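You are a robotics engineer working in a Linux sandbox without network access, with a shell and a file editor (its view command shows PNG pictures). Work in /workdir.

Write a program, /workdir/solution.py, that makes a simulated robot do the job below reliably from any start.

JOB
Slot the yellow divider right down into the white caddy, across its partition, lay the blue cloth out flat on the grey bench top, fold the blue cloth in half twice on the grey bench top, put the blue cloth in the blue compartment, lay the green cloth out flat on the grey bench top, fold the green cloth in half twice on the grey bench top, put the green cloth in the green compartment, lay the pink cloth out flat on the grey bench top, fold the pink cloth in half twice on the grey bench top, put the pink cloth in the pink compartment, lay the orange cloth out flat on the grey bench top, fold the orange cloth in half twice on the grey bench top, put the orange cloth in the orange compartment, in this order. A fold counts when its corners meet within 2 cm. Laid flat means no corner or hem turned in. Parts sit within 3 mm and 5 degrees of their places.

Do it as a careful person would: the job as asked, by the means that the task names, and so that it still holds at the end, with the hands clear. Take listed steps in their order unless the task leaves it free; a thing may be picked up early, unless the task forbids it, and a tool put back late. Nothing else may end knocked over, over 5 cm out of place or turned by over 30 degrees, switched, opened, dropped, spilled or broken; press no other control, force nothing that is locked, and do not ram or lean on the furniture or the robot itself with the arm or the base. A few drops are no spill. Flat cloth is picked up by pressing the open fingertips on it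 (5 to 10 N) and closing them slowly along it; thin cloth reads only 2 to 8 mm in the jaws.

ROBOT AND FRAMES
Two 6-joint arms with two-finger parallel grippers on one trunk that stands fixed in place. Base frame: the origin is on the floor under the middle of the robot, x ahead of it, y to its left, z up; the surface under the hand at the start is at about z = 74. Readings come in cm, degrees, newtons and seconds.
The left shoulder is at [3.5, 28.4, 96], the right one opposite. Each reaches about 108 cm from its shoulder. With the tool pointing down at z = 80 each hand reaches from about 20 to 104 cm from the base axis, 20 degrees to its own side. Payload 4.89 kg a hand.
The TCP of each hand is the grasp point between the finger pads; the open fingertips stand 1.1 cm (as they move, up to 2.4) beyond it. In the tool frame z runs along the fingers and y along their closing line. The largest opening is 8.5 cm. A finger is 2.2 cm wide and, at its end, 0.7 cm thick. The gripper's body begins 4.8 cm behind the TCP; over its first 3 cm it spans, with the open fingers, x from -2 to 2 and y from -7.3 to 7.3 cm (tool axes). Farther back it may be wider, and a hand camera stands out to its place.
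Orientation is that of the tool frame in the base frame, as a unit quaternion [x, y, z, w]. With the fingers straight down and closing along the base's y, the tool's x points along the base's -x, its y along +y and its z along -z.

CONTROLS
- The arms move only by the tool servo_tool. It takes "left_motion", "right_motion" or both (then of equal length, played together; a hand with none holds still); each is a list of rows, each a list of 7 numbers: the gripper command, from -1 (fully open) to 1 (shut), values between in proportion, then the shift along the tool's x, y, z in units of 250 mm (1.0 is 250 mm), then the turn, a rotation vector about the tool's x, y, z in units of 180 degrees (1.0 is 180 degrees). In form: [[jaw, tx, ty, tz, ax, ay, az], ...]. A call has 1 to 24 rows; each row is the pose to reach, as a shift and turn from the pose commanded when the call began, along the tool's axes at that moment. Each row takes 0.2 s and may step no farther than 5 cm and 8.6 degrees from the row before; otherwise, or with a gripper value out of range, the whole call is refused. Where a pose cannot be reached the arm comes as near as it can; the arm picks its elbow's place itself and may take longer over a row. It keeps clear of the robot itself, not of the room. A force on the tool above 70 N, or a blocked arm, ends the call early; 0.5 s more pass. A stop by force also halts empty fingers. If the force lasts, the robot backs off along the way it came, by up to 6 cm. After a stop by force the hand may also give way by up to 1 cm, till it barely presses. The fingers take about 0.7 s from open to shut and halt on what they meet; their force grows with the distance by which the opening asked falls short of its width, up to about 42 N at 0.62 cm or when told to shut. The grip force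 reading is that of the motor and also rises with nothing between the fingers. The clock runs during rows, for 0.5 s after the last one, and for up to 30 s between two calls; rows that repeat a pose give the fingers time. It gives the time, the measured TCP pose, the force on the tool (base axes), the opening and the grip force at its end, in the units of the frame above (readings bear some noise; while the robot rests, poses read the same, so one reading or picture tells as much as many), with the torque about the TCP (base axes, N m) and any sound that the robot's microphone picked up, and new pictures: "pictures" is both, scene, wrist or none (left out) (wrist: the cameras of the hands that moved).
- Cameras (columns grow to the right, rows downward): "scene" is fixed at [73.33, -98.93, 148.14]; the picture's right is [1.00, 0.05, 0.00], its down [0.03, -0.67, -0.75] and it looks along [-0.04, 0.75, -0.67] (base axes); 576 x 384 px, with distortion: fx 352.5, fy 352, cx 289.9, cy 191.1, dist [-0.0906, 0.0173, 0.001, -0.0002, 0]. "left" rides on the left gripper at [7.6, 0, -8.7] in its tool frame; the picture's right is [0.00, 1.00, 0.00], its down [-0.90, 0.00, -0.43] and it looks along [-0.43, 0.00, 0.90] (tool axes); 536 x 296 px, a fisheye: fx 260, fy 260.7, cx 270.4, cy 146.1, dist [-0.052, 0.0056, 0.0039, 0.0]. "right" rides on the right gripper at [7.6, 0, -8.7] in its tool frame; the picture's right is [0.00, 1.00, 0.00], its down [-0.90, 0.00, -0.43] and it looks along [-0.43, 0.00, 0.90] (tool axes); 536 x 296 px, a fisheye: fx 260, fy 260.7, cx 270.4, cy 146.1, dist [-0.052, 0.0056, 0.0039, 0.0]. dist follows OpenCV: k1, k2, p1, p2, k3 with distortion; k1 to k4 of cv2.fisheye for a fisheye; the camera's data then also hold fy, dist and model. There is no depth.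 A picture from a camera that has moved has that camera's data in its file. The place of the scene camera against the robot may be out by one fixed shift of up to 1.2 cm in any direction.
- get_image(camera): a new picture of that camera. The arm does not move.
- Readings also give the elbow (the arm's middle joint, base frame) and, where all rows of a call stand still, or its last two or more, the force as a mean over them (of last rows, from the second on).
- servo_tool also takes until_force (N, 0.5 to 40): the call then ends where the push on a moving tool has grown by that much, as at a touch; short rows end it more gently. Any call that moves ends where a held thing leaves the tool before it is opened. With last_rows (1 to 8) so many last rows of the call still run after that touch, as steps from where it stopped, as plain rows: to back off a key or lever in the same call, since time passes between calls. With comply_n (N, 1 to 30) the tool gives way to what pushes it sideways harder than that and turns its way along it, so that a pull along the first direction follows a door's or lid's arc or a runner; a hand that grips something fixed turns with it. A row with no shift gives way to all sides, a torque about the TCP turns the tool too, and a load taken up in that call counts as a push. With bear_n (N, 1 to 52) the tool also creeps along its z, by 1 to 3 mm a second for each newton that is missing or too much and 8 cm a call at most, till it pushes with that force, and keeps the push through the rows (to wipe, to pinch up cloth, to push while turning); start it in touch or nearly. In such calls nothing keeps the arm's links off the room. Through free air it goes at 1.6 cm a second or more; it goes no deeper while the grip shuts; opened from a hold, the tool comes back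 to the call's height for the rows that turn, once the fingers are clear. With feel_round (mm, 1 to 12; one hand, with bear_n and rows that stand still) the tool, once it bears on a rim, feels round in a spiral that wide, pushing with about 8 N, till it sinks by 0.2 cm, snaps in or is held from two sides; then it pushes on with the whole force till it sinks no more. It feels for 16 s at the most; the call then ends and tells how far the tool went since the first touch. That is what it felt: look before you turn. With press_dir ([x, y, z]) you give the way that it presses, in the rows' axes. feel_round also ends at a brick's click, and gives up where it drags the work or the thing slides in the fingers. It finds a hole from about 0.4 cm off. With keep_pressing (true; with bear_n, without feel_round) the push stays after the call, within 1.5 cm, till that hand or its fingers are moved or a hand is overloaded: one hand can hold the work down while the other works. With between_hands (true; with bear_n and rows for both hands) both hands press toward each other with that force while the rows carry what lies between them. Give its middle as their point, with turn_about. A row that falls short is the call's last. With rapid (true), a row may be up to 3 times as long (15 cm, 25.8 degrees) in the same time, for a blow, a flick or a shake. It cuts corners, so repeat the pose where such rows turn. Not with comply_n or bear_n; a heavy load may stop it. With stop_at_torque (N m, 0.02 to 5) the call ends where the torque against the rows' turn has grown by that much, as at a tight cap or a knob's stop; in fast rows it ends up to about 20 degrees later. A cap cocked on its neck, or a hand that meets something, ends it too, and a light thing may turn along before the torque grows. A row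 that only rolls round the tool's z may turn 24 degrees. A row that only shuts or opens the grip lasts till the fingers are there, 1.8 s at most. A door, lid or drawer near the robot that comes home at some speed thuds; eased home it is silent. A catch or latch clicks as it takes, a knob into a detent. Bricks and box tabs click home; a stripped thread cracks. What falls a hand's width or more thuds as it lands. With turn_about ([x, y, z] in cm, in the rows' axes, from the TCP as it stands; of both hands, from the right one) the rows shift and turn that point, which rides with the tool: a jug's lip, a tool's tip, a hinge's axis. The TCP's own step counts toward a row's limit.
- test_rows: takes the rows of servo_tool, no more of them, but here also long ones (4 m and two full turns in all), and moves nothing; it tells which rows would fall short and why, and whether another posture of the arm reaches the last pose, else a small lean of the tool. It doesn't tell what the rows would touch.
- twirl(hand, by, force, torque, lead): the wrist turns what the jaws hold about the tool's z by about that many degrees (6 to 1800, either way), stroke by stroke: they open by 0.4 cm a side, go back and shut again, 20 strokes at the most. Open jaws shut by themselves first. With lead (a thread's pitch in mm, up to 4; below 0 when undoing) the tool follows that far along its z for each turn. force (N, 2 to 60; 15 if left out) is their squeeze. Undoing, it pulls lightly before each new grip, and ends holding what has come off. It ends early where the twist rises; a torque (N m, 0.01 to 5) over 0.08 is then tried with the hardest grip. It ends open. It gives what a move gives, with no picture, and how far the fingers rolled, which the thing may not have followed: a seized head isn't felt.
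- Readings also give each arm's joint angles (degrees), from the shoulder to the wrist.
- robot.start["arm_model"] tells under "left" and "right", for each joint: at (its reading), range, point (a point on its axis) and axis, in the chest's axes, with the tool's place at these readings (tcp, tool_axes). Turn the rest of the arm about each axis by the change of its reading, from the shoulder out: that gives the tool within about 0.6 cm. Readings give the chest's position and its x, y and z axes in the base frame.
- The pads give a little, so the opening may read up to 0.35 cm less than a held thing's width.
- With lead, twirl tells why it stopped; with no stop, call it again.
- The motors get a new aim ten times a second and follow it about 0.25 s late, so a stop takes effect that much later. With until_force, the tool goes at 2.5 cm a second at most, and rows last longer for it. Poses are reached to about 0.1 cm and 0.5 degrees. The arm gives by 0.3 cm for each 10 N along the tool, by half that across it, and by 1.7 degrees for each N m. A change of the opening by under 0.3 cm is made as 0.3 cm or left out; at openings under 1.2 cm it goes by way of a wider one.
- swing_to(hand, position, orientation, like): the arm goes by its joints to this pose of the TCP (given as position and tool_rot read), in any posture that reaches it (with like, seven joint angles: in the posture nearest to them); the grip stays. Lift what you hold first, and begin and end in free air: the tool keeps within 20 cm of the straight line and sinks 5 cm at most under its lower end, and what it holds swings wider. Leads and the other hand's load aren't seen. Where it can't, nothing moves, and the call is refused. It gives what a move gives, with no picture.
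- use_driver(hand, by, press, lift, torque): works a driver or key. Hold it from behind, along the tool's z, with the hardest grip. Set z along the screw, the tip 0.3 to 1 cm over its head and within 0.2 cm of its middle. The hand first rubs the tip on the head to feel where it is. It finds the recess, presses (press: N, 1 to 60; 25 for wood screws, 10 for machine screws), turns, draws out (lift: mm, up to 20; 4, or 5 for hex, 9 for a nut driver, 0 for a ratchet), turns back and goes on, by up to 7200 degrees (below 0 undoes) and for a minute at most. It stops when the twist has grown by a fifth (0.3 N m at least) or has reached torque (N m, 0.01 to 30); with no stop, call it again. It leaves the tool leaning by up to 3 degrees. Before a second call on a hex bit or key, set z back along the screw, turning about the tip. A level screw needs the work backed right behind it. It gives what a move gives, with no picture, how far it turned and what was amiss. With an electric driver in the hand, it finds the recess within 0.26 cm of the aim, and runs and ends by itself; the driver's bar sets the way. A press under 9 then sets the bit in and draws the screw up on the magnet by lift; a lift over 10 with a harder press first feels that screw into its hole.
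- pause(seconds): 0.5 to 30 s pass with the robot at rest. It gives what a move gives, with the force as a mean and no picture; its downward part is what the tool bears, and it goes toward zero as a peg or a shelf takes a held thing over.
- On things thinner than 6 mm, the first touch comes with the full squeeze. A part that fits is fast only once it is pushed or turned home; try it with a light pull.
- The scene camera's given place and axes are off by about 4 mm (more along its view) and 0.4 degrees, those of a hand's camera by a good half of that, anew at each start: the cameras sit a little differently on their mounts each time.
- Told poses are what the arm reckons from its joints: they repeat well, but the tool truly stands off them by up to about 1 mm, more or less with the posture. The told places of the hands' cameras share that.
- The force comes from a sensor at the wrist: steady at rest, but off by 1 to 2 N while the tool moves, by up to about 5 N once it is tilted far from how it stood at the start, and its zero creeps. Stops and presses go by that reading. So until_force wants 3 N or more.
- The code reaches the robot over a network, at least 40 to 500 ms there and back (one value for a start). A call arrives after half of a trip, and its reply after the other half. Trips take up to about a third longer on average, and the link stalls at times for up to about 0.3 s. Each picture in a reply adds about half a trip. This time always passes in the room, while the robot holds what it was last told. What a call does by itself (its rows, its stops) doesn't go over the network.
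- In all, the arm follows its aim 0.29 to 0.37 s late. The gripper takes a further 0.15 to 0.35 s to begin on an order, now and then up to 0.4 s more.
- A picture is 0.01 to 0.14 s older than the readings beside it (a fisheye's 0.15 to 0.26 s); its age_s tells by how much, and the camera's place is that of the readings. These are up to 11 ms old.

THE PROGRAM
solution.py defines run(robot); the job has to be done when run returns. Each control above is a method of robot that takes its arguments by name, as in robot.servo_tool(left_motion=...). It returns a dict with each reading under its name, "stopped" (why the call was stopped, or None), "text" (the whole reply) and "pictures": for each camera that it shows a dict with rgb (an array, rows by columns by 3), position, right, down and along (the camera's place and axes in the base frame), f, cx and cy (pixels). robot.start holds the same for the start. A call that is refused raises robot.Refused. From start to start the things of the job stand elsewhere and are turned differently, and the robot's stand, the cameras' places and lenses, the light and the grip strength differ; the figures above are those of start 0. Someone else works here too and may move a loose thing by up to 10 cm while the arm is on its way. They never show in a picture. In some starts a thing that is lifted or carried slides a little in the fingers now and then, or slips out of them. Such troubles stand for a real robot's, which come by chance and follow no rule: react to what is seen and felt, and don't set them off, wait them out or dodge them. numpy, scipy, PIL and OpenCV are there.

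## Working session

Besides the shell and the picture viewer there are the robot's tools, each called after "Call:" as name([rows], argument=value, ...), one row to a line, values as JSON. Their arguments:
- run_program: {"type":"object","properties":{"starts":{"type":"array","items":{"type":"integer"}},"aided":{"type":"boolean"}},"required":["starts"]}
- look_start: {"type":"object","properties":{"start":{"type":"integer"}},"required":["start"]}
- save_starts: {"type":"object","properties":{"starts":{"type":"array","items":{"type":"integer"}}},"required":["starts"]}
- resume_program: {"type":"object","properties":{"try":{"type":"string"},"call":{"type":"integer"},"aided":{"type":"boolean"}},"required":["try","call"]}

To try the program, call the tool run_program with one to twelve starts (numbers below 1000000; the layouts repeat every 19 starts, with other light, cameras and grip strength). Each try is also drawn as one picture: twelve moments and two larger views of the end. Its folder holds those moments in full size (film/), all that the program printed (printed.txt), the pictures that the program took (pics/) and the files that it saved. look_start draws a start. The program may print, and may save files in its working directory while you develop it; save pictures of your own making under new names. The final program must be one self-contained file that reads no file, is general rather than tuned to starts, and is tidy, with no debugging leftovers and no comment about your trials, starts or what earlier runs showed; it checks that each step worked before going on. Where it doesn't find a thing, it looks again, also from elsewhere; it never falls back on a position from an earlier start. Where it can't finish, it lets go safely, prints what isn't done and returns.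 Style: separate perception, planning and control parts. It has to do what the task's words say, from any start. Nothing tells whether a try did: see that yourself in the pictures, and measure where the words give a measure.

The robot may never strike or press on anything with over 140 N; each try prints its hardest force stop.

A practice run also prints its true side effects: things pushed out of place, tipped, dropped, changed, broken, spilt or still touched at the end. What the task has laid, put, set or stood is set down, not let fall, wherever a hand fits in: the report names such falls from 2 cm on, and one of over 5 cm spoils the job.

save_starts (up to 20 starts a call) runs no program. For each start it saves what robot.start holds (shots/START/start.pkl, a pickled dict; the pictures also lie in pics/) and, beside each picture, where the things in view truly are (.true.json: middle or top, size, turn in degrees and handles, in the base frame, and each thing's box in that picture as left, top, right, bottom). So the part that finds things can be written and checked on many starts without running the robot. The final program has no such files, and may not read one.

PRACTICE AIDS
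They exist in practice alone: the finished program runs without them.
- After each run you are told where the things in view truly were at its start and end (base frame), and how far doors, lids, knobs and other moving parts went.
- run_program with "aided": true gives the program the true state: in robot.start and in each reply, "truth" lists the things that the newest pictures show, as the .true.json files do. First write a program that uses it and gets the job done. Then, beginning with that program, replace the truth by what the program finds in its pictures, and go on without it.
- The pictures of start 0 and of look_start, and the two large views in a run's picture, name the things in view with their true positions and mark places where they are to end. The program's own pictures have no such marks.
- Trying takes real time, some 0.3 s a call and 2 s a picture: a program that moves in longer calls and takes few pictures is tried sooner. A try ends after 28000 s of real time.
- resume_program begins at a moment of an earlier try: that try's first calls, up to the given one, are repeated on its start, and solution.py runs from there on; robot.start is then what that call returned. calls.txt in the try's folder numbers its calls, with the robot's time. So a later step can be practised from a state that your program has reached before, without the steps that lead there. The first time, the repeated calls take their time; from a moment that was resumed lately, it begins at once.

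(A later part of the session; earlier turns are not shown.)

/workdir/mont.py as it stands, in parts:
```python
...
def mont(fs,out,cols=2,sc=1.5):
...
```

View /workdir/v/a.png

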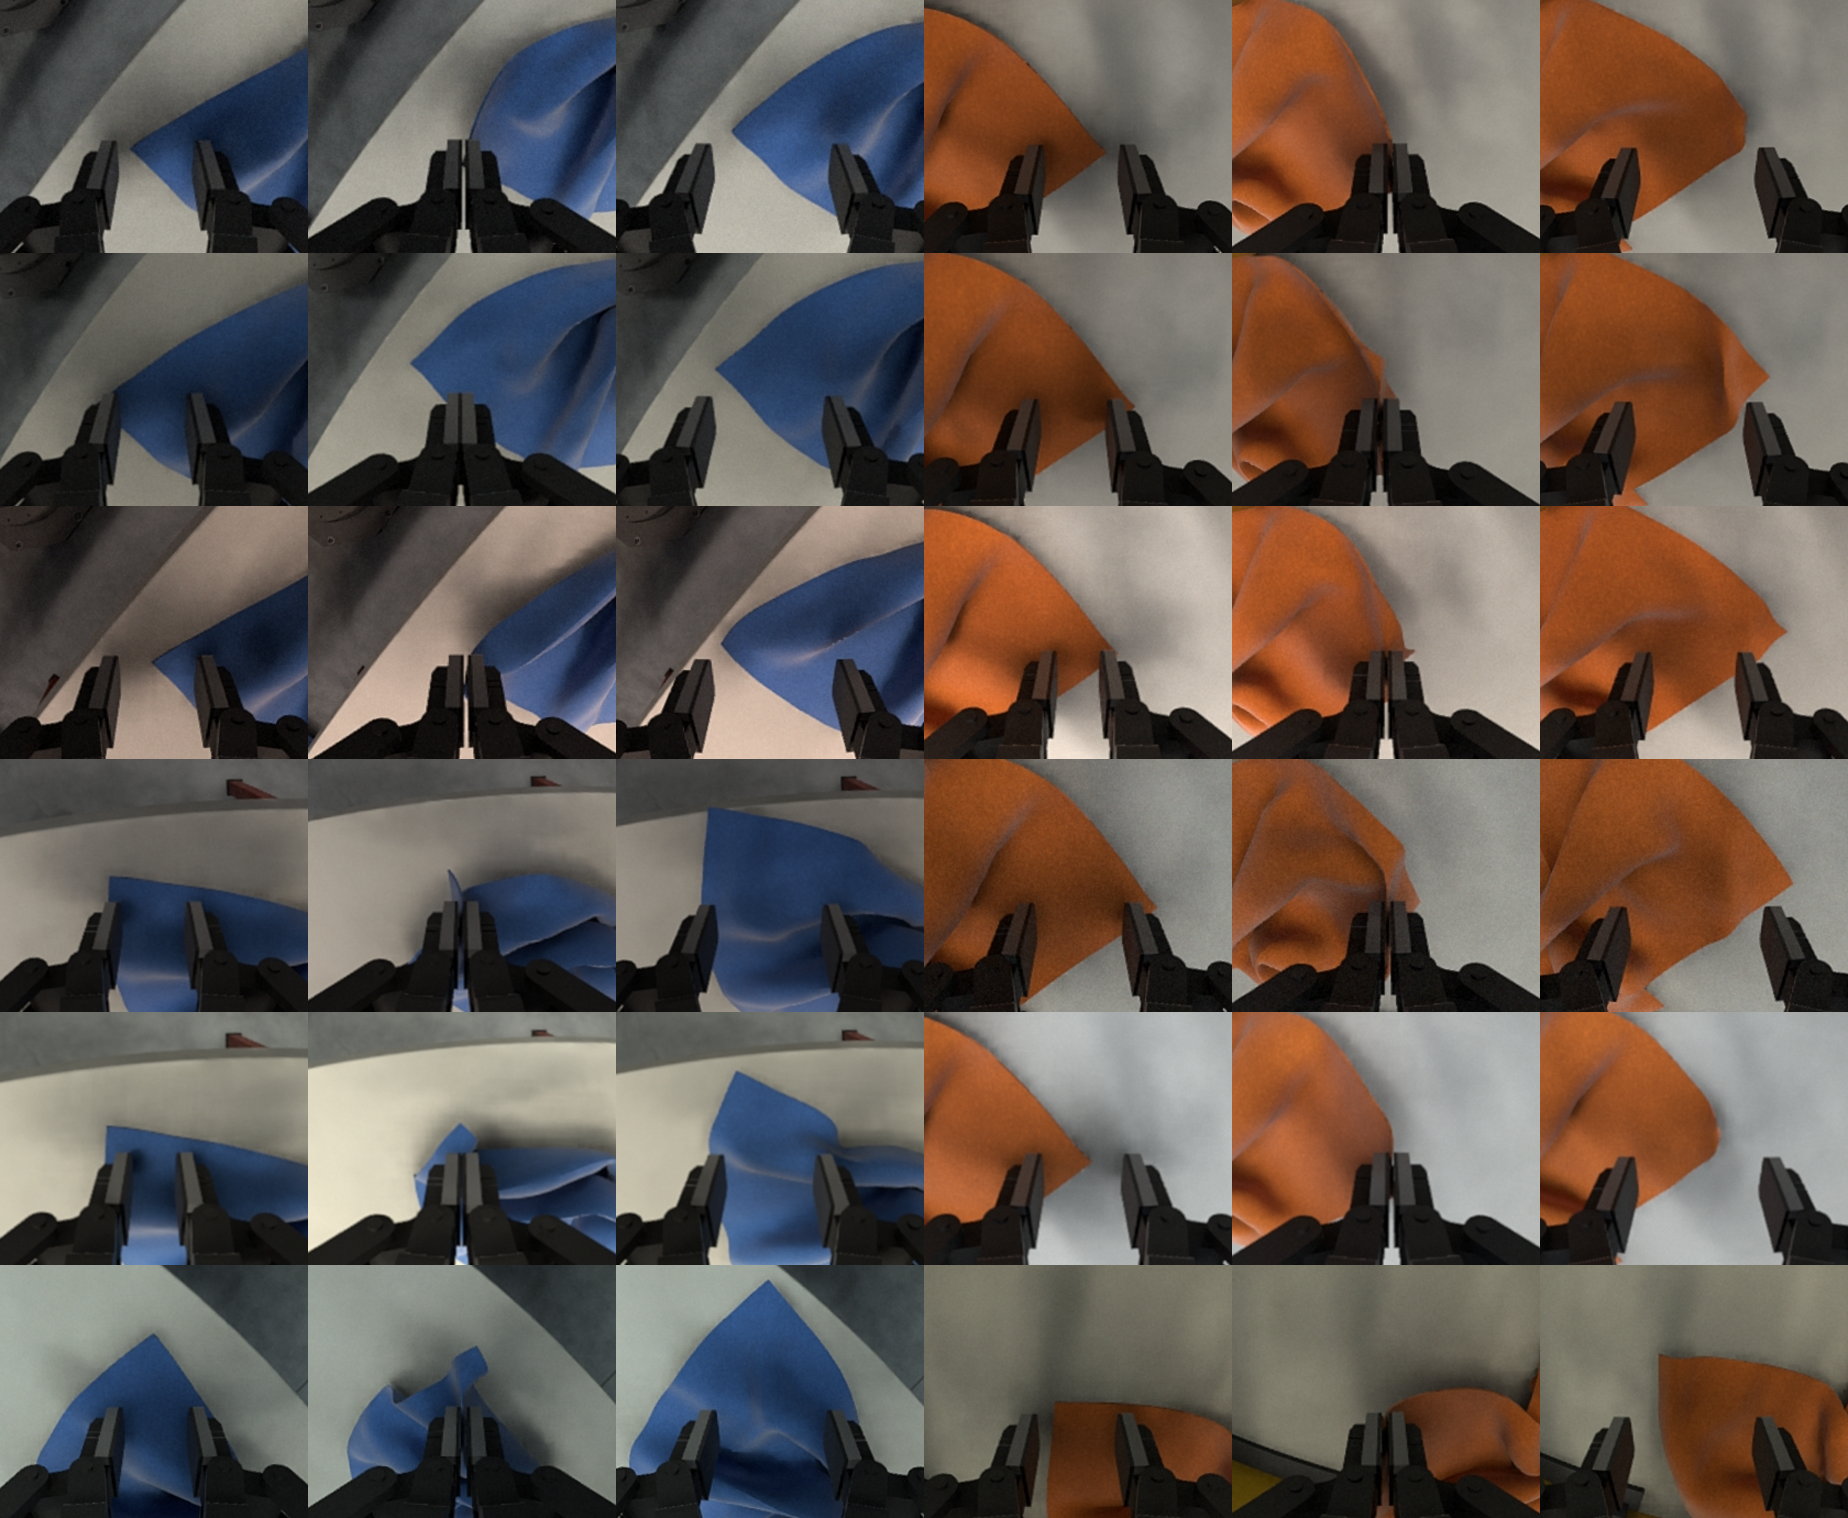

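```bash
cd /workdir
cat > src/geo.py <<'EOF'
import numpy as np, cv2, json
class Cam:
    def __init__(s, d):
        s.p = np.array(d["position"], float); s.R = np.array([d["right"], d["down"], d["along"]], float); s.d = d; s.rgb = d.get("rgb")
    def project(s, X):
        q = (np.asarray(X, float) - s.p) @ s.R.T; d = s.d; k = d["dist"]
        if d["model"] == "fisheye":
            r = np.hypot(q[..., 0], q[..., 1]) + 1e-9; t = np.arctan2(r, q[..., 2])
            g = t * (1 + k[0] * t**2 + k[1] * t**4 + k[2] * t**6 + k[3] * t**8) / r
            x, y = q[..., 0] * g, q[..., 1] * g
        else:
            x, y = q[..., 0] / q[..., 2], q[..., 1] / q[..., 2]; r2 = x * x + y * y
            g = 1 + k[0] * r2 + k[1] * r2**2
            x, y = x * g, y * g
        return np.stack([d["f"] * x + d["cx"], d["fy"] * y + d["cy"]], -1)
def load(f):
    d = json.load(open(f[:-4] + ".json")); d["rgb"] = cv2.imread(f)[:, :, ::-1].copy(); return d
def ortho(c, o, u, v, nu, nv, res):
    a, b = np.meshgrid(np.arange(-nu, nu + res, res), np.arange(-nv, nv + res, res))
    X = np.array(o) + a[..., None] * np.array(u) + b[..., None] * np.array(v)
    m = c.project(X).astype(np.float32)
    im = cv2.remap(c.rgb, m[..., 0], m[..., 1], cv2.INTER_CUBIC)[:, :, ::-1].copy()
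    for t in np.arange(-int(nu), int(nu) + 1): cv2.line(im, (int(round((t + nu) / res)), 0), (int(round((t + nu) / res)), 25 if t == 0 else 10), (0, 0, 255), 1)
    for t in np.arange(-int(nv), int(nv) + 1): cv2.line(im, (0, int(round((t + nv) / res))), (25 if t == 0 else 10, int(round((t + nv) / res))), (0, 0, 255), 1)
    return im
EOF
python3 - <<'EOF'
import sys; sys.path[:0]=['/workdir','/workdir/src']
from geo import *; from mont import mont
p='/workdir/runs/002_start0/pics/'
ims=[ortho(Cam(load(p+'002_right.png')),(47.5,-42,78),(0,1,0),(1,0,0),2.5,2.5,.01),
ortho(Cam(load(p+'003_right.png')),(63.85,-42,76.2),(0,1,0),(0,0,-1),2.5,2.5,.01),
ortho(Cam(load(p+'005_right.png')),(80,-42,78),(0,1,0),(1,0,0),2.5,2.5,.01),
ortho(Cam(load(p+'001_right.png')),(64,-42,74.4),(0,1,0),(1,0,0),20,20,.08),
ortho(Cam(load('/workdir/shots/2/pics/000_scene.png')),(59,-21,77.2),(1,0,0),(0,0,-1),20,20,.08),
ortho(Cam(load('/workdir/runs/004_start0/pics/021_left.png')),(64,-21,77.2),(1,0,0),(0,0,-1),20,20,.08)]
mont(ims,'/workdir/v/a.png',3,1)
EOF
```

```text
(no output)
```

View /workdir/v/a.png

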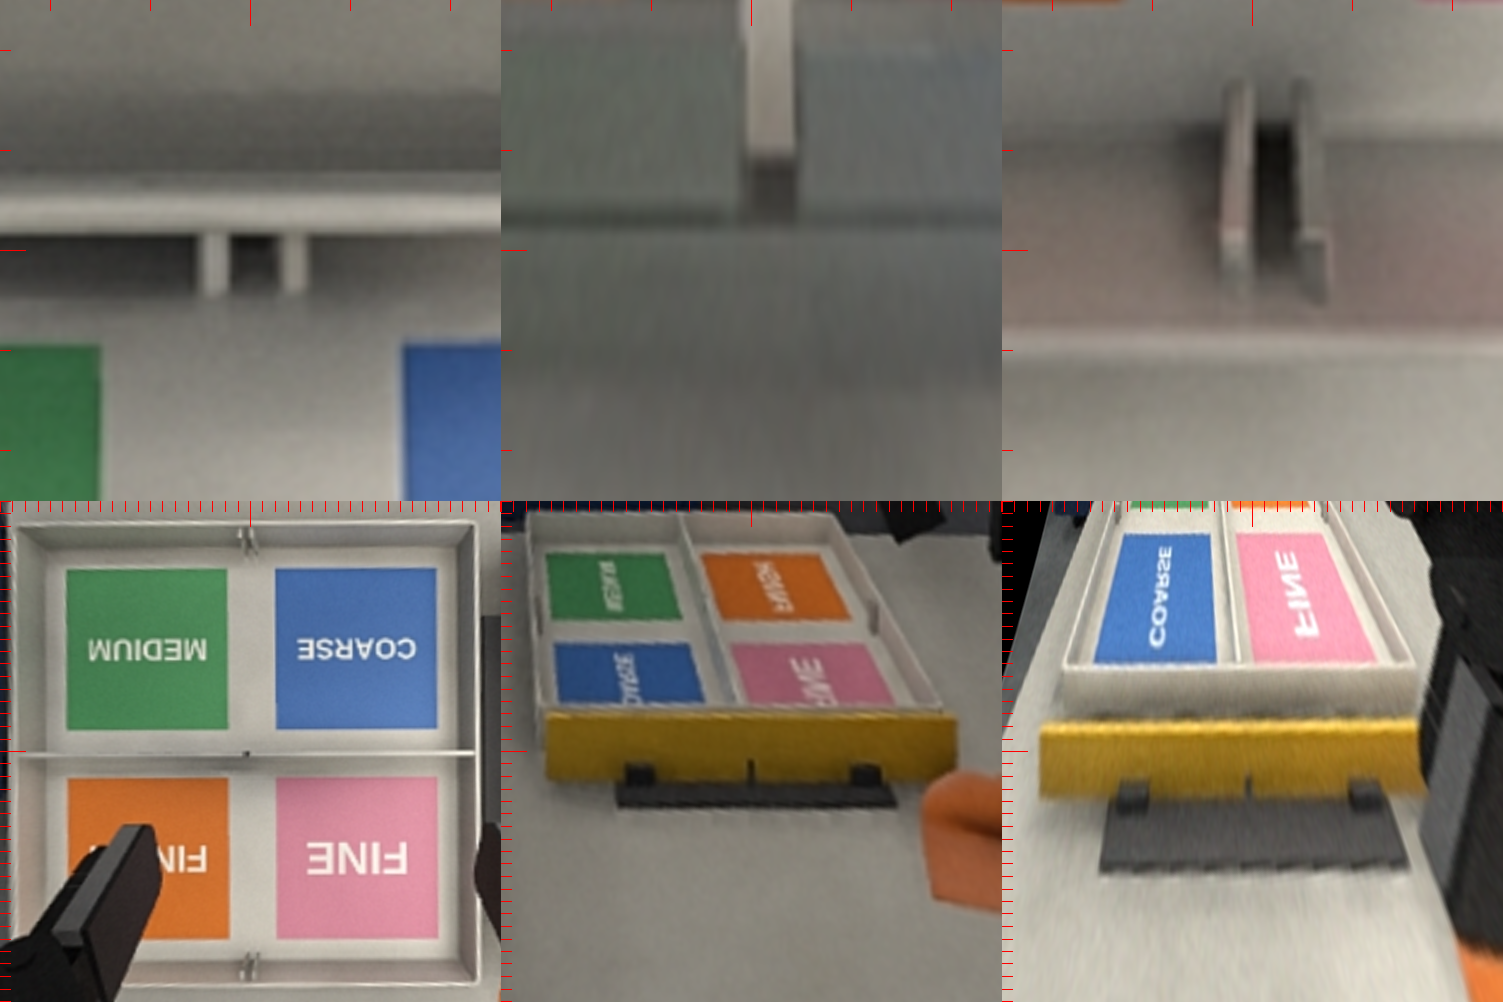

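```bash
cd /workdir
cat > src/p0_head.py <<'EOF'
"""Slots the divider into the caddy, then lays out, folds and puts away four cloths.

Parts: geometry, perception, planning, control and the job itself. Units: cm, degrees, newtons.
"""
import itertools
from dataclasses import dataclass, replace

import cv2
import numpy as np
from scipy import ndimage
from scipy.optimize import least_squares
from scipy.spatial.transform import Rotation

HANDS = ("left", "right")
SIDE = {"left": 1.0, "right": -1.0}
OTHER = {"left": "right", "right": "left"}
CLOTHS = ("blue", "green", "pink", "orange")

NOMINAL_BENCH_Z = 74.0
FULL_OPENING = 8.5
FINGERTIP = 2.4  # how far the shut fingertips stand beyond the TCP

# The caddy in its own frame, whose x runs along the divider's slot.
CADDY_SIDE, CADDY_HEIGHT, CADDY_FLOOR = 34.0, 4.0, 0.4
LABEL_SIDE = 12.8
LABELS = {"blue": (-8.4, 8.4), "green": (-8.4, -8.4), "pink": (8.4, 8.4), "orange": (8.4, -8.4)}
DIVIDER_SIZE = np.array([33.0, 0.4, 5.2])


class Trouble(Exception):
    """A step did not go as planned."""


# ======================================================================================
# Geometry
# ======================================================================================

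def turn(axis, degrees):
    return Rotation.from_euler(axis, degrees, degrees=True).as_matrix()


def norm(v):
    return np.linalg.norm(v, axis=-1)


def unit(v):
    v = np.asarray(v, float)
    return v / (norm(v)[..., None] + 1e-12)


def heading(v):
    return float(np.degrees(np.arctan2(v[1], v[0])))


def direction(degrees):
    return np.array([np.cos(np.radians(degrees)), np.sin(np.radians(degrees))])


def leftward(v):
    return np.stack([-v[..., 1], v[..., 0]], -1)


def cross(a, b):
    return a[..., 0] * b[..., 1] - a[..., 1] * b[..., 0]


def wrap(angle, period=360.0, about=0.0):
    return (angle - about + period / 2) % period - period / 2 + about


def at_height(xy, z):
    xy = np.asarray(xy, float)[..., :2]
    return np.concatenate([xy, np.full(xy.shape[:-1] + (1,), z)], -1)


def rectangle(centre, yaw, length, width):
    """The corners of a rectangle, anticlockwise."""
    u = direction(yaw)
    signs = np.array([[1, 1], [-1, 1], [-1, -1], [1, -1]]) / 2
    return np.asarray(centre)[:2] + (signs * [length, width]) @ np.array([u, leftward(u)])


EOF
cat > src/p1_percep.py <<'EOF'
# ======================================================================================
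# Perception
# ======================================================================================

# Hue, hue tolerance and least saturation of each colour once the bench is balanced to grey.
COLOURS = {"blue": (222, 17, 0.26), "green": (135, 35, 0.17), "pink": (336, 22, 0.17),
           "orange": (17, 13, 0.33), "yellow": (43, 11, 0.38)}


class View:
    """One picture together with the model of its camera."""

    def __init__(self, picture, tint, mount_error=None):
        self.data = picture
        self.place(np.zeros(6) if mount_error is None else mount_error)
        rgb = picture["rgb"].astype(np.float32) / np.float32(tint)
        hsv = cv2.cvtColor(cv2.GaussianBlur(rgb, (0, 0), 1.0), cv2.COLOR_RGB2HSV)
        grey = hsv[..., 2][hsv[..., 1] < 0.12]
        self.rgb = rgb / np.float32(max(np.percentile(grey, 90), 40.0) if grey.size else 180.0)

    @staticmethod
    def tint_of(picture):
        """The camera's colour cast, taken from the bright colourless surfaces."""
        rgb = cv2.GaussianBlur(picture["rgb"].astype(np.float32), (0, 0), 1.5).reshape(-1, 3)
        pale = rgb[(np.ptp(rgb, axis=1) < 0.28 * rgb.max(1)) & (rgb.max(1) < 250)]
        bright = pale[pale.sum(1) >= np.percentile(pale.sum(1), 80)]
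        return np.median(bright / bright.mean(1, keepdims=True), axis=0)

    def place(self, mount_error):
        """Sets the camera's pose: the told one, shifted and turned in the camera's own axes."""
        axes = np.array([self.data[key] for key in ("right", "down", "along")], float)
        self.position = np.asarray(self.data["position"], float) + mount_error[:3] @ axes
        self.axes = Rotation.from_rotvec(mount_error[3:], degrees=True).as_matrix() @ axes

    def project(self, points):
        d = self.data
        k = d["dist"]
        q = (np.asarray(points, float) - self.position) @ self.axes.T
        radius = np.hypot(q[..., 0], q[..., 1]) + 1e-9
        angle = np.arctan2(radius, q[..., 2])
        if d["model"] == "fisheye":
            bent = angle * np.polyval([k[3], k[2], k[1], k[0], 1], angle ** 2)
        else:
            plain = np.tan(np.minimum(angle, 1.2))
            bent = plain * np.polyval([k[4], k[1], k[0], 1], plain ** 2)
        return q[..., :2] * (bent / radius)[..., None] * [d["f"], d["fy"]] + [d["cx"], d["cy"]]

    def sees(self, pixels, margin=2):
        rows, columns = self.rgb.shape[:2]
        inside = np.all((pixels >= margin) & (pixels <= [columns - 1 - margin, rows - 1 - margin]), -1)
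        if self.data["model"] == "fisheye":
            inside &= norm(pixels - [self.data["cx"], self.data["cy"]]) < columns / 2 - 8
        return inside

    def sample(self, pixels):
        pixels = pixels.astype(np.float32)
        return cv2.remap(self.rgb, pixels[..., 0], pixels[..., 1], cv2.INTER_LINEAR)


def has_colour(hsv, colour):
    hue, tolerance, saturation = COLOURS[colour]
    return (abs(wrap(hsv[..., 0] - hue)) < tolerance) & (hsv[..., 1] > saturation) & (hsv[..., 2] > 0.17)


class TopView:
    """A picture redrawn on a level plane; the first index runs along x, the second along y."""

    def __init__(self, view, z, centre, half, cell):
        self.cell = cell
        self.origin = np.asarray(centre, float)[:2] - half
        steps = np.arange(int(round(2 * half / cell)) + 1) * cell
        self.xy = self.origin + np.stack(np.meshgrid(steps, steps, indexing="ij"), -1)
        pixels = view.project(at_height(self.xy, z))
        self.seen = view.sees(pixels)
        self.rgb = cv2.GaussianBlur(view.sample(pixels), (0, 0), 0.8) * self.seen[..., None]
        self.hsv = cv2.cvtColor(self.rgb, cv2.COLOR_RGB2HSV)

    def mask(self, colour):
        return has_colour(self.hsv, colour)

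    def read(self, layer, points):
        index = np.moveaxis((np.asarray(points) - self.origin) / self.cell, -1, 0)
        return ndimage.map_coordinates(layer.astype(np.float32), index, order=1)

    def outlines(self, mask, least_area):
        """The outlines of a mask's patches in the base frame: anticlockwise, the largest first."""
        contours, _ = cv2.findContours(mask.astype(np.uint8), cv2.RETR_EXTERNAL, cv2.CHAIN_APPROX_NONE)
        found = [self.origin + c[:, 0, ::-1] * self.cell for c in contours
                 if cv2.contourArea(c) * self.cell ** 2 >= least_area]
        return sorted((p if area(p) > 0 else p[::-1] for p in found), key=area, reverse=True)


def area(polygon):
    return float(cross(polygon, np.roll(polygon, -1, 0)).sum() / 2)


def centroid(polygon):
    following = np.roll(polygon, -1, 0)
    return ((polygon + following) * cross(polygon, following)[:, None]).sum(0) / (6 * area(polygon))


def bounding_box(points):
    """Middle, yaw of the long side, length and width of the smallest rectangle round the points."""
    centre, (a, b), yaw = cv2.minAreaRect(np.asarray(points, np.float32))
    return np.array(centre), (yaw if a >= b else yaw + 90), max(a, b), min(a, b)


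def depth_inside(polygon, point):
    return cv2.pointPolygonTest(np.asarray(polygon, np.float32), (float(point[0]), float(point[1])), True)


# ---- the caddy and the divider ---------------------------------------------------------

@dataclass
class Placed:
    """Where a rigid thing stands: its reference point and its turn about the vertical."""
    position: np.ndarray
    yaw: float

    def to_base(self, points):
        return self.position + np.asarray(points, float) @ turn("z", self.yaw).T


def spot_caddy(view, bench_z):
    """Finds the caddy roughly from the pattern of its labels; the position is that of its floor."""
    top = TopView(view, bench_z + CADDY_FLOOR, (65, 0), 90, 0.4)
    patches = []
    for colour in LABELS:
        for outline in top.outlines(top.mask(colour), 70):
            middle, _, length, width = bounding_box(outline)
            if 10 < length < 15 and width > 8:
                patches.append((colour, middle))
    for count in (4, 3):
        for chosen in itertools.combinations(patches, count):
            if len({colour for colour, _ in chosen}) < count:
                continue
            model = np.array([LABELS[colour] for colour, _ in chosen])
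            seen = np.array([middle for _, middle in chosen])
            a, b = model - model.mean(0), seen - seen.mean(0)
            yaw = heading([(a * b).sum(), cross(a, b).sum()])
            offsets = seen - model @ turn("z", yaw)[:2, :2].T
            if norm(offsets - offsets.mean(0)).max() < 2.0:
                return Placed(at_height(offsets.mean(0), bench_z + CADDY_FLOOR), yaw)
    return None


def find_edges(view, points, outward, colour, reach, by_colour):
    """Looks across the expected rim of a coloured thing for the place where it borders on grey.

    Gives which of the points have such an edge, the edges' pixels and their normals in the picture.
    """
    pixels = view.project(points)
    steps = np.arange(-reach - 4, reach + 4.01, 0.25)
    along = np.array([-1.0, 0.0, 1.0])[:, None, None, None] * leftward(outward)[:, None]
    grid = pixels[:, None] + steps[:, None] * outward[:, None] + along
    rgb = np.mean([view.sample(g) for g in grid], axis=0)
    hsv = cv2.cvtColor(rgb, cv2.COLOR_RGB2HSV)
    coloured = has_colour(hsv, colour)
    grey = (hsv[..., 1] < 0.2) & (hsv[..., 2] > 0.35)
    signal = rgb[..., 1] - rgb[..., 2] if by_colour else -rgb[..., 1]
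    found, edges = [], []
    for i in np.flatnonzero(view.sees(grid[1]).all(1)):
        ends = 16 + np.flatnonzero(coloured[i, 16:-17] & ~coloured[i, 17:-16])
        if len(ends) == 0:
            continue
        k = ends[-1]
        if coloured[i, k - 15:k - 3].all() and grey[i, k + 10:k + 16].all():
            inner, outer = signal[i, k - 15:k - 9].mean(), signal[i, k + 10:k + 16].mean()
            if inner - outer > 0.08:
                covered = (signal[i, k - 9:k + 10] - outer) / (inner - outer)
                found.append(i)
                edges.append(pixels[i] + (steps[k - 9] + 0.25 * (covered.sum() - 0.5)) * outward[i])
    return np.array(found, int), np.reshape(edges, (-1, 2)), outward[found]


def rim_edges(view, placed, rim, colour, reach, by_colour=False):
    """Edge measurements along a closed rim that is given by its corners in a thing's own frame."""
    points, tangents = [], []
    for a, b in zip(rim, np.roll(rim, -1, 0)):
        for t in np.arange(0.7, norm(b - a) - 0.6, 0.5):
            points.append(a + t * unit(b - a))
            tangents.append(unit(b - a))
    points = np.array(points)
    pixels = view.project(placed.to_base(points))
    outward = leftward(unit(view.project(placed.to_base(points + 0.1 * np.array(tangents))) - pixels))
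    outward *= -np.sign(area(view.project(placed.to_base(rim))))
    found, edges, normals = find_edges(view, placed.to_base(points), outward, colour, reach, by_colour)
    return view, points[found], edges, normals


def edge_misfit(measurements, placed):
    return np.concatenate([((view.project(placed.to_base(points)) - edges) * normals).sum(1)
                           for view, points, edges, normals in measurements])


def measure_caddy(views, caddy, calibrate=False):
    """Fits the labels' edges. Gives the caddy's pose and, if asked, the camera's error on its mount."""
    rims = {colour: at_height(rectangle(middle, 0, LABEL_SIDE, LABEL_SIDE), 0) for colour, middle in LABELS.items()}
    first = np.r_[caddy.position, caddy.yaw, 0.0, np.zeros(6 if calibrate else 0)]
    leeway = np.r_[50, 50, 5 if calibrate else 0.01, 50, 1, [0.3] * (len(first) - 5)]

    def misfit(x):
        for view in views if calibrate else ():
            view.place(x[5:])
        return np.r_[edge_misfit(measurements, Placed(x[:3], x[3])) + x[4], 0.3 * (x - first) / leeway]

    best = first
    for reach in (14, 5, 2):
        measurements = [rim_edges(view, Placed(best[:3], best[3]), rim, colour, reach)
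                        for view in views for colour, rim in rims.items()]
        if sum(len(m[1]) for m in measurements) < 50 * len(views):
            raise Trouble("the caddy's labels are not where they were expected")
        best = least_squares(misfit, best, loss="soft_l1", f_scale=0.3).x
        residuals = misfit(best)
    if np.percentile(abs(residuals), 85) > 1.2:
        raise Trouble("the pictures of the caddy disagree")
    return Placed(best[:3], best[3]), best[5:]


BOX_CORNERS = np.array(list(itertools.product((-0.5, 0.5), repeat=3)))


def spot_divider(view, top_z):
    """Finds the upright divider roughly; the position is that of its middle."""
    top = TopView(view, top_z, view.position, 70, 0.15)
    yellow = cv2.morphologyEx(top.mask("yellow").astype(np.uint8), cv2.MORPH_OPEN, np.ones((3, 3), np.uint8))
    for outline in top.outlines(yellow, 8):
        middle, yaw, length, width = bounding_box(outline)
        away = leftward(direction(yaw))
        away *= np.sign(away @ (middle - view.position[:2]))
        crest = outline[(outline - middle) @ away > width / 2 - 0.8]
        span = (crest - middle) @ direction(yaw)
        if abs(np.ptp(span) - DIVIDER_SIZE[0]) < 2.5:
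            middle = middle + away * (width - DIVIDER_SIZE[1]) / 2 + direction(yaw) * (span.max() + span.min()) / 2
            return Placed(at_height(middle, top_z - DIVIDER_SIZE[2] / 2), yaw)
    return None


def measure_divider(views, divider):
    """Fits the divider's silhouette in several pictures."""
    corners = BOX_CORNERS * DIVIDER_SIZE
    first = np.r_[divider.position, divider.yaw, 0.0]

    def misfit(x):
        return np.r_[edge_misfit(measurements, Placed(x[:3], x[3])) + x[4], 0.3 * (x - first) / [5, 5, 1, 10, 1]]

    best = first
    for reach in (8, 3):
        placed, measurements = Placed(best[:3], best[3]), []
        for view in views:
            rays = (placed.to_base(corners) - view.position) @ view.axes.T
            hull = cv2.convexHull(np.float32(rays[:, :2] / rays[:, 2:]), returnPoints=False)[:, 0]
            measurements.append(rim_edges(view, placed, corners[hull], "yellow", reach, by_colour=True))
        if sum(len(m[1]) for m in measurements) < 40:
            raise Trouble("the divider is not where it was expected")
        best = least_squares(misfit, best, loss="soft_l1", f_scale=0.3).x
    return Placed(best[:3], best[3])


EOF
cat > src/p2_plan.py <<'EOF'
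# ======================================================================================
# Planning
# ======================================================================================

CAMERA_IN_TOOL = np.array([7.6, 0.0, -8.7])


@dataclass(frozen=True)
class Pose:
    """A pose of a hand. At yaw 0 and lean 0 the fingers point down and close along the base's y;
    a positive lean swings them away from the hand's camera."""
    position: np.ndarray
    yaw: float = 0.0
    lean: float = 0.0
    opening: float = FULL_OPENING
    roll: float = 0.0

    @property
    def axes(self):
        return turn("ZYX", [self.yaw, -self.lean, self.roll]) @ np.diag([-1.0, 1.0, -1.0])

    @property
    def xy(self):
        return self.position[:2]

    def but(self, **changes):
        return replace(self, **changes)

    def at(self, xy=None, z=None):
        return self.but(position=at_height(self.xy if xy is None else xy, self.position[2] if z is None else z))

    def raised(self, by):
        return self.at(z=self.position[2] + by)

    def toward(self, other, share):
        return Pose(*(a + share * (b - a) for a, b in zip(vars(self).values(), vars(other).values())))


def viewpoint(xy, z, yaw=0.0, lean=-13.0):
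    """The pose that puts the hand's camera over a place, which then shows clear of the fingers."""
    pose = Pose(at_height(xy, z), yaw, lean)
    return pose.but(position=pose.position - pose.axes @ CAMERA_IN_TOOL)


class Reach:
    """A simple model of the two arms: what they reach and how near they come to each other."""

    def __init__(self, start):
        self.base = {}
        for hand in HANDS:
            model = start["arm_model"][hand]
            joints = np.array(model["point"]) + start["chest position"]
            tcp = np.array(model["tcp"]) + start["chest position"]
            sideways = np.array(model["axis"][1])
            in_plane = joints - np.outer(joints @ sideways, sideways)
            self.base[hand] = joints[0]
            self.length = norm(in_plane[3] - in_plane[1]) + norm(in_plane[4] - in_plane[3])
            self.offset = abs((joints[5] - joints[0]) @ sideways)
            self.hand_length = abs((joints[5] - tcp) @ model["axis"][6])
            self.wrist_length = abs((joints[6] - joints[5]) @ model["axis"][5])

    def wrist(self, pose):
        return pose.position - self.hand_length * pose.axes[:, 2]

    def bearing(self, hand, xy):
        """The heading of the arm's plane; the hand can turn nearly half a turn either way from it."""
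        ray = np.asarray(xy)[:2] - self.base[hand][:2]
        return heading(ray) + SIDE[hand] * np.degrees(np.arcsin(min(1.0, self.offset / norm(ray))))

    def spare(self, hand, pose):
        """How much of the arm's length is left over in this pose."""
        ray = self.wrist(pose) - self.base[hand]
        forward = np.sqrt(max(norm(ray[:2]) ** 2 - self.offset ** 2, 0.0)) - self.wrist_length
        return self.length - np.hypot(forward, ray[2])

    def reaches(self, hand, pose):
        return self.spare(hand, pose) > 2.5 and abs(pose.yaw - self.bearing(hand, self.wrist(pose))) < 165

    def drawn_in(self, hand, pose):
        """The pose, moved toward the arm's base as far as it takes to reach it with ease."""
        for _ in range(60):
            if self.spare(hand, pose) > 5:
                break
            pose = pose.at(pose.xy + unit(self.base[hand][:2] - pose.xy))
        return pose

    def balls(self, hand, pose):
        """Middles and radii of balls that cover the hand, its camera, the wrist and the forearm."""
        wrist = self.wrist(pose)
        forward = at_height(direction(self.bearing(hand, wrist)), 0)
        outward = SIDE[hand] * at_height(leftward(forward), 0)
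        bend = wrist - self.wrist_length * forward
        spread = 2.0 + pose.opening / 3
        in_tool = [(0, 0, 0), (0, spread, -6), (0, -spread, -6), CAMERA_IN_TOOL, (0, 0, -12), (0, 0, -18)]
        on_arm = [wrist, (wrist + bend) / 2, bend, bend + 6 * outward]
        on_arm += [bend + self.offset * outward - back * forward for back in (0, 8, 16)]
        middles = np.vstack([pose.position + np.array(in_tool) @ pose.axes.T, on_arm])
        return middles, np.array([1.5 + pose.opening / 2, 2.8, 2.8, 3.2, 4.8, 4.8] + [5.0] * len(on_arm))

    def gap(self, poses):
        """The least distance between the two arms."""
        (a, radii_a), (b, radii_b) = (self.balls(hand, poses[hand]) for hand in HANDS)
        return float((norm(a[:, None] - b) - radii_a[:, None] - radii_b).min())

    def rest(self, hand, bench_z):
        """A pose out of the way of the other hand and of its camera."""
        return Pose(at_height(self.base[hand][:2] + [42.0, 0.0], bench_z + 30))


EOF
cat > src/p3_control.py <<'EOF'
# ======================================================================================
# Control
# ======================================================================================

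class Arms:
    """Moves the hands through poses of the base frame, and takes pictures."""

    MOST_ROWS = 24

    def __init__(self, robot):
        self.robot = robot
        self.reply = robot.start
        self.opening = {hand: self.width(hand) if self.width(hand) > 1.0 else 0.0 for hand in HANDS}
        self.tint = {}
        self.mount_error = {}

    def width(self, hand):
        return min(self.reply[f"{hand}_gripper_width"], FULL_OPENING)

    def force(self, hand):
        return np.array(self.reply.get(f"{hand}_mean force", self.reply[f"{hand}_contact_force"]))

    def pose(self, hand):
        axes = Rotation.from_quat(self.reply[f"{hand}_tool_rot"]).as_matrix()
        yaw, pitch, roll = Rotation.from_matrix(axes @ np.diag([-1.0, 1.0, -1.0])).as_euler("ZYX", degrees=True)
        joints = self.reply[f"{hand}_joint angles"]
        yaw = wrap(yaw, about=SIDE[hand] * (joints[-1] - joints[0]))
        return Pose(np.array(self.reply[f"{hand}_position"], float), yaw, -pitch, self.opening[hand], roll)

    def view_of(self, camera, picture):
        if camera not in self.tint:
            self.tint[camera] = View.tint_of(picture)
        return View(picture, self.tint[camera], self.mount_error.get(camera))

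    def look(self, camera):
        return self.view_of(camera, self.robot.get_image(camera=camera)["pictures"][camera])

    def play(self, paths, **options):
        """Plays equally long lists of poses, one row for each. Gives why it stopped, or None."""
        for hand, path in paths.items():
            now = self.pose(hand)
            options[f"{hand}_motion"] = [
                np.r_[np.clip(1 - 2 * pose.opening / FULL_OPENING, -1, 1),
                      now.axes.T @ (pose.position - now.position) / 25.0,
                      Rotation.from_matrix(now.axes.T @ pose.axes).as_rotvec() / np.pi].tolist()
                for pose in path]
        try:
            self.reply = self.robot.servo_tool(**options)
        except self.robot.Refused as refusal:
            raise Trouble(f"a move was refused ({refusal})") from refusal
        for hand, path in paths.items():
            self.opening[hand] = path[-1].opening
        return self.reply["stopped"]

    def move(self, goals, step=4.7, least_rows=1, hold=0, **options):
        """Moves hands together along straight lines through their goals. Gives why it stopped, or None."""
        goals = {hand: goal if isinstance(goal, list) else [goal] for hand, goal in goals.items()}
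        paths = {hand: [self.pose(hand)] for hand in goals}
        for leg in range(max(map(len, goals.values()))):
            legs = {hand: (paths[hand][-1], goal[min(leg, len(goal) - 1)]) for hand, goal in goals.items()}
            rows = max(max(norm(b.position - a.position) / step,
                           np.hypot(abs(b.yaw - a.yaw) + abs(b.roll - a.roll), b.lean - a.lean) / 8.3)
                       for a, b in legs.values())
            rows = max(int(np.ceil(rows)), least_rows)
            for hand, (a, b) in legs.items():
                paths[hand] += [a.toward(b, (row + 1) / rows) for row in range(rows)]
        paths = {hand: path[1:] + path[-1:] * hold for hand, path in paths.items()}
        for first in range(0, max(map(len, paths.values())), self.MOST_ROWS):
            part = {hand: path[first:first + self.MOST_ROWS] for hand, path in paths.items()}
            stopped = self.play(part, **options)
            if stopped:
                return stopped
            if "bear_n" not in options and not all(self.is_at(hand, path[-1]) for hand, path in part.items()):
                return "a hand fell short of its goal"
        return None

    def is_at(self, hand, goal):
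        now = self.pose(hand)
        return norm(now.position - goal.position) < 1.0 and abs(now.yaw - goal.yaw) + abs(now.lean - goal.lean) < 5

    def go(self, goals, **options):
        """A move that has to reach its goals."""
        stopped = self.move(goals, **options)
        if stopped:
            raise Trouble(stopped)

    def settle(self, hand, goal):
        """Goes to a pose and takes out what error is left."""
        for _ in range(3):
            self.go({hand: goal}, hold=1)
            now = self.pose(hand)
            if norm(now.position - goal.position) < 0.025 and abs(now.yaw - goal.yaw) < 0.07:
                break

    def grip(self, hands, opening, rows=3, wait=0, **options):
        """Opens or shuts the fingers in even steps, with the hands at rest."""
        paths = {}
        for hand in hands:
            now = self.pose(hand)
            shares = [0.0] * wait + list(np.arange(1, rows + 1) / rows) + [1.0]
            paths[hand] = [now.toward(now.but(opening=opening), share) for share in shares]
        return self.play(paths, **options)


EOF
cat > src/dev.py <<'EOF'

# ---- dev only
import time as _time, pickle as _pickle, traceback as _tb
_LOG = open("log.txt", "w"); _T0 = _time.time(); TRUTH = {}; _N = [0]
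def print(*x):
    _LOG.write(" ".join(map(str, x)) + "\n"); _LOG.flush()
np.set_printoptions(precision=2, suppress=True, linewidth=200)
STARTX = [60.94,59.24,64.31,54.21,54.8,67.3,53.87,69.08,70.52,69.14,61.25,53.31,63.98,52.37,52.33,67.05,62.49,53.88,66.24]
def which(robot): return int(np.argmin(np.abs(np.array(STARTX) - robot.start["left_position"][0])))
def _note(r):
    t = r.get("truth")
    if t:
        for x in (t.get("things") if isinstance(t, dict) else t): TRUTH[x["name"]] = x
class Spy:
    def __init__(s, robot):
        s._r = robot; s.start = robot.start; s.Refused = robot.Refused; _note(robot.start); s.last = robot.start
    def __getattr__(s, name):
        def call(**kw):
            _N[0] += 1
            r = getattr(s._r, name)(**kw); _note(r)
            who = ">".join(f.name for f in _tb.extract_stack()[-7:-1] if f.name not in ("play", "move", "go", "<module>", "_run_code", "_run_module_as_main", "run", "wrapped"))
            if name == "get_image":
                p = r["pictures"][kw["camera"]]
                _pickle.dump(dict(pic=p, cam=kw["camera"], truth=dict(TRUTH), who=who), open(f"v{_N[0]:04d}.pkl", "wb"))
                print(f"  #{_N[0]} {who} {kw['camera']}")
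            elif "clock" in r:
                hs = [h for h in HANDS if h + "_motion" in kw]
                extra = [e for e in r["text"].split("chest axes")[-1].split("\n")[1:] if not e.startswith("truth")]
                print(f"  #{_N[0]} {_time.time()-_T0:.0f}s t={r['clock']} {who}", *[f"| {h[0]} {r[h+'_position']} F{r.get(h+'_mean force', r[h+'_contact_force'])} w{r[h+'_gripper_width']} g{r[h+'_grip_force']}" for h in hs], *([">>", extra] if extra else []))
            return r
        return call
def show(name):
    t = TRUTH.get(name)
    if t: print("TRUE", name, *([t["own_corners"], t["lies_open"], t["top_z"]] if "own_corners" in t else [t["centre"], t["yaw"], t.get("tilt")]))
EOF
cat > src/e5.py <<'EOF'

def run(robot):
    robot = Spy(robot); arms = Arms(robot); reach = Reach(robot.start); z = 74.0
    views = {c: arms.view_of(c, p) for c, p in robot.start["pictures"].items()}
    found = [spot_caddy(views[c], z) for c in ("right", "scene", "left")]; print(found)
    caddy = next(f for f in found if f)
    h = "right"; vs = []
    c = caddy.position[:2]
    for off, hh, yaw in (((0, 0), 42, 0), ((0, 3), 30, -90), ((0, 0), 20, 0), ((0, 4), 30, 90)):
        arms.go({h: reach.drawn_in(h, viewpoint(c + off, z + hh, yaw, -18)), "left": reach.rest("left", z)}, hold=1); vs.append(arms.look(h))
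    caddy = spot_caddy(vs[0], z); print(caddy)
    caddy, err = measure_caddy(vs, caddy, True); arms.mount_error[h] = err; print("CADDY", caddy, err); show("white cloth caddy")
    div = spot_divider(vs[0], z + 5.8); print(div)
    dv = []
    for off, yaw in (((0, 10), -90), ((0, -10), 90))[::-1]:
        arms.go({h: viewpoint(div.position[:2] + off, z + 24, yaw, 12)}, hold=1); dv.append(arms.look(h))
    for v in (dv[:1], dv[1:], vs, dv): print("DIV", measure_divider(v, div))
    div = measure_divider(dv, div); show("yellow divider")
    g = Pose(div.position + [0, 0, 2.4], wrap(div.yaw, 180), 0, 3.0)
    arms.go({h: [g.raised(10), g.raised(4)]}); arms.look(h)
    arms.settle(h, g); p0 = arms.pose(h)
    arms.grip([h], 0.0, rows=4); print(p0, arms.pose(h), arms.reply["right_ft_torque"])
    g = g.but(opening=0.0)
    arms.go({h: g.raised(4.6)}, step=1.5); arms.look(h); show("yellow divider")
    over = g.at(caddy.position[:2]).raised(4.6).but(yaw=wrap(caddy.yaw, 180))
    arms.go({h: over}, step=3); v = arms.look(h); show("yellow divider")
    try:
        c2, _ = measure_caddy([v], caddy); print("CLOSE", c2)
    except Trouble as t: print(t); c2 = caddy
    over = over.at(c2.position[:2]).raised(-0.7)
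    arms.settle(h, over); print(arms.pose(h)); arms.look(h); show("yellow divider")
    st = arms.move({h: over.at(z=g.position[2] - 0.5)}, step=0.3, until_force=5); print("RESULT", g.position[2] - arms.pose(h).position[2], arms.reply["right_ft_torque"]); arms.look(h); show("yellow divider")
    if arms.pose(h).position[2] > g.position[2]:
        arms.grip([h], 0.0, rows=2, bear_n=12, feel_round=3); print("FELT", g.position[2] - arms.pose(h).position[2], arms.reply["right_ft_torque"]); arms.look(h); show("yellow divider")
    arms.grip([h], 0.0, rows=6, bear_n=20); print("PUSHED", g.position[2] - arms.pose(h).position[2])
    arms.grip([h], 3.0); arms.go({h: arms.pose(h).raised(10)}); arms.look(h); show("yellow divider"); show("white cloth caddy")
    arms.go({"right": reach.drawn_in("right", viewpoint((58, -22), z + 50)), "left": reach.drawn_in("left", viewpoint((58, 22), z + 50))}); arms.look("left"); arms.look("right")
    for cl, h in (("blue", "left"), ("green", "left"), ("pink", "left"), ("orange", "right")):
        arms.go({h: reach.drawn_in(h, viewpoint(TRUTH[cl + " cloth"]["centre"][:2], z + 36)), OTHER[h]: reach.rest(OTHER[h], z)}); arms.look(h)
EOF
cat > build.sh <<'EOF'
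#!/bin/bash
cd /workdir
if [ -n "$1" ]; then cat src/p[0-9]*.py src/dev.py src/$1 > solution.py; else cat src/p[0-9]*.py > solution.py; fi
cat src/p[0-9]*.py > lib.py
python3 -m py_compile solution.py
EOF
chmod +x build.sh; ./build.sh e5.py; python3 - <<'EOF'
import sys,pickle,time; sys.path.insert(0,'/workdir')
from lib import *
np.set_printoptions(precision=2, suppress=True, linewidth=200)
for s in range(0,19,2):
    d=pickle.load(open(f'/workdir/shots/{s}/start.pkl','rb'))
    o=[]
    for c in ('scene','right','left'):
        v=View(d['pictures'][c],View.tint_of(d['pictures'][c]))
        k=spot_caddy(v,74); o.append(k and (k.position[:2],round(k.yaw,1)))
        if c=='right' and k:
            o.append(measure_caddy([v],k)[0].position); dv=spot_divider(v,79.8)
            o.append(dv and dv.position)
    print(s,*o)
r=Reach(d); print(vars(r))
EOF
```

```text
0 (array([ 63.4 , -42.25]), -0.2) (array([ 64.2, -41.8]), 0.0) [ 64.22 -41.87  74.19] [ 63.9  -20.69  77.2 ] (array([ 63.93, -42.33]), 1.3)
2 (array([ 59. , -43.6]), 0.4) None None
4 (array([ 53.55, -41.  ]), 0.2) (array([ 54.33, -42.74]), 1.4) [ 54.05 -42.4   74.69] None (array([ 53.89, -42.62]), 1.8)
6 (array([ 63.45, -32.  ]), 0.2) (array([ 64.  , -32.15]), -0.2) [ 63.9  -32.11  74.67] [ 64.   -10.73  77.2 ] None
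8 (array([ 64.05, -38.75]), -0.3) (array([ 64.42, -37.18]), 0.9) [ 64.12 -37.07  74.41] None None
10 (array([ 63.7 , -42.15]), 0.2) (array([ 64.05, -42.3 ]), -0.2) [ 63.56 -42.22  74.36] None (array([ 64.06, -42.59]), 1.3)
12 (array([ 55.1, -42.9]), 0.3) (array([ 54.13, -42.34]), 1.4) [ 53.75 -42.09  74.7 ] None None
14 (array([ 68.8, -37.1]), 0.7) (array([ 68.7, -37.2]), 0.0) [ 68.75 -37.21  74.4 ] [ 68.5  -16.06  77.2 ] (array([ 68.9 , -37.75]), 0.2)
16 (array([ 54.3, -36. ]), -0.0) None NoneTraceback (most recent call last):
  File "<stdin>", line 11, in <module>
  File "/workdir/lib.py", line 298, in measure_caddy
    raise Trouble("the pictures of the caddy disagree")
lib.Trouble: the pictures of the caddy disagree
```

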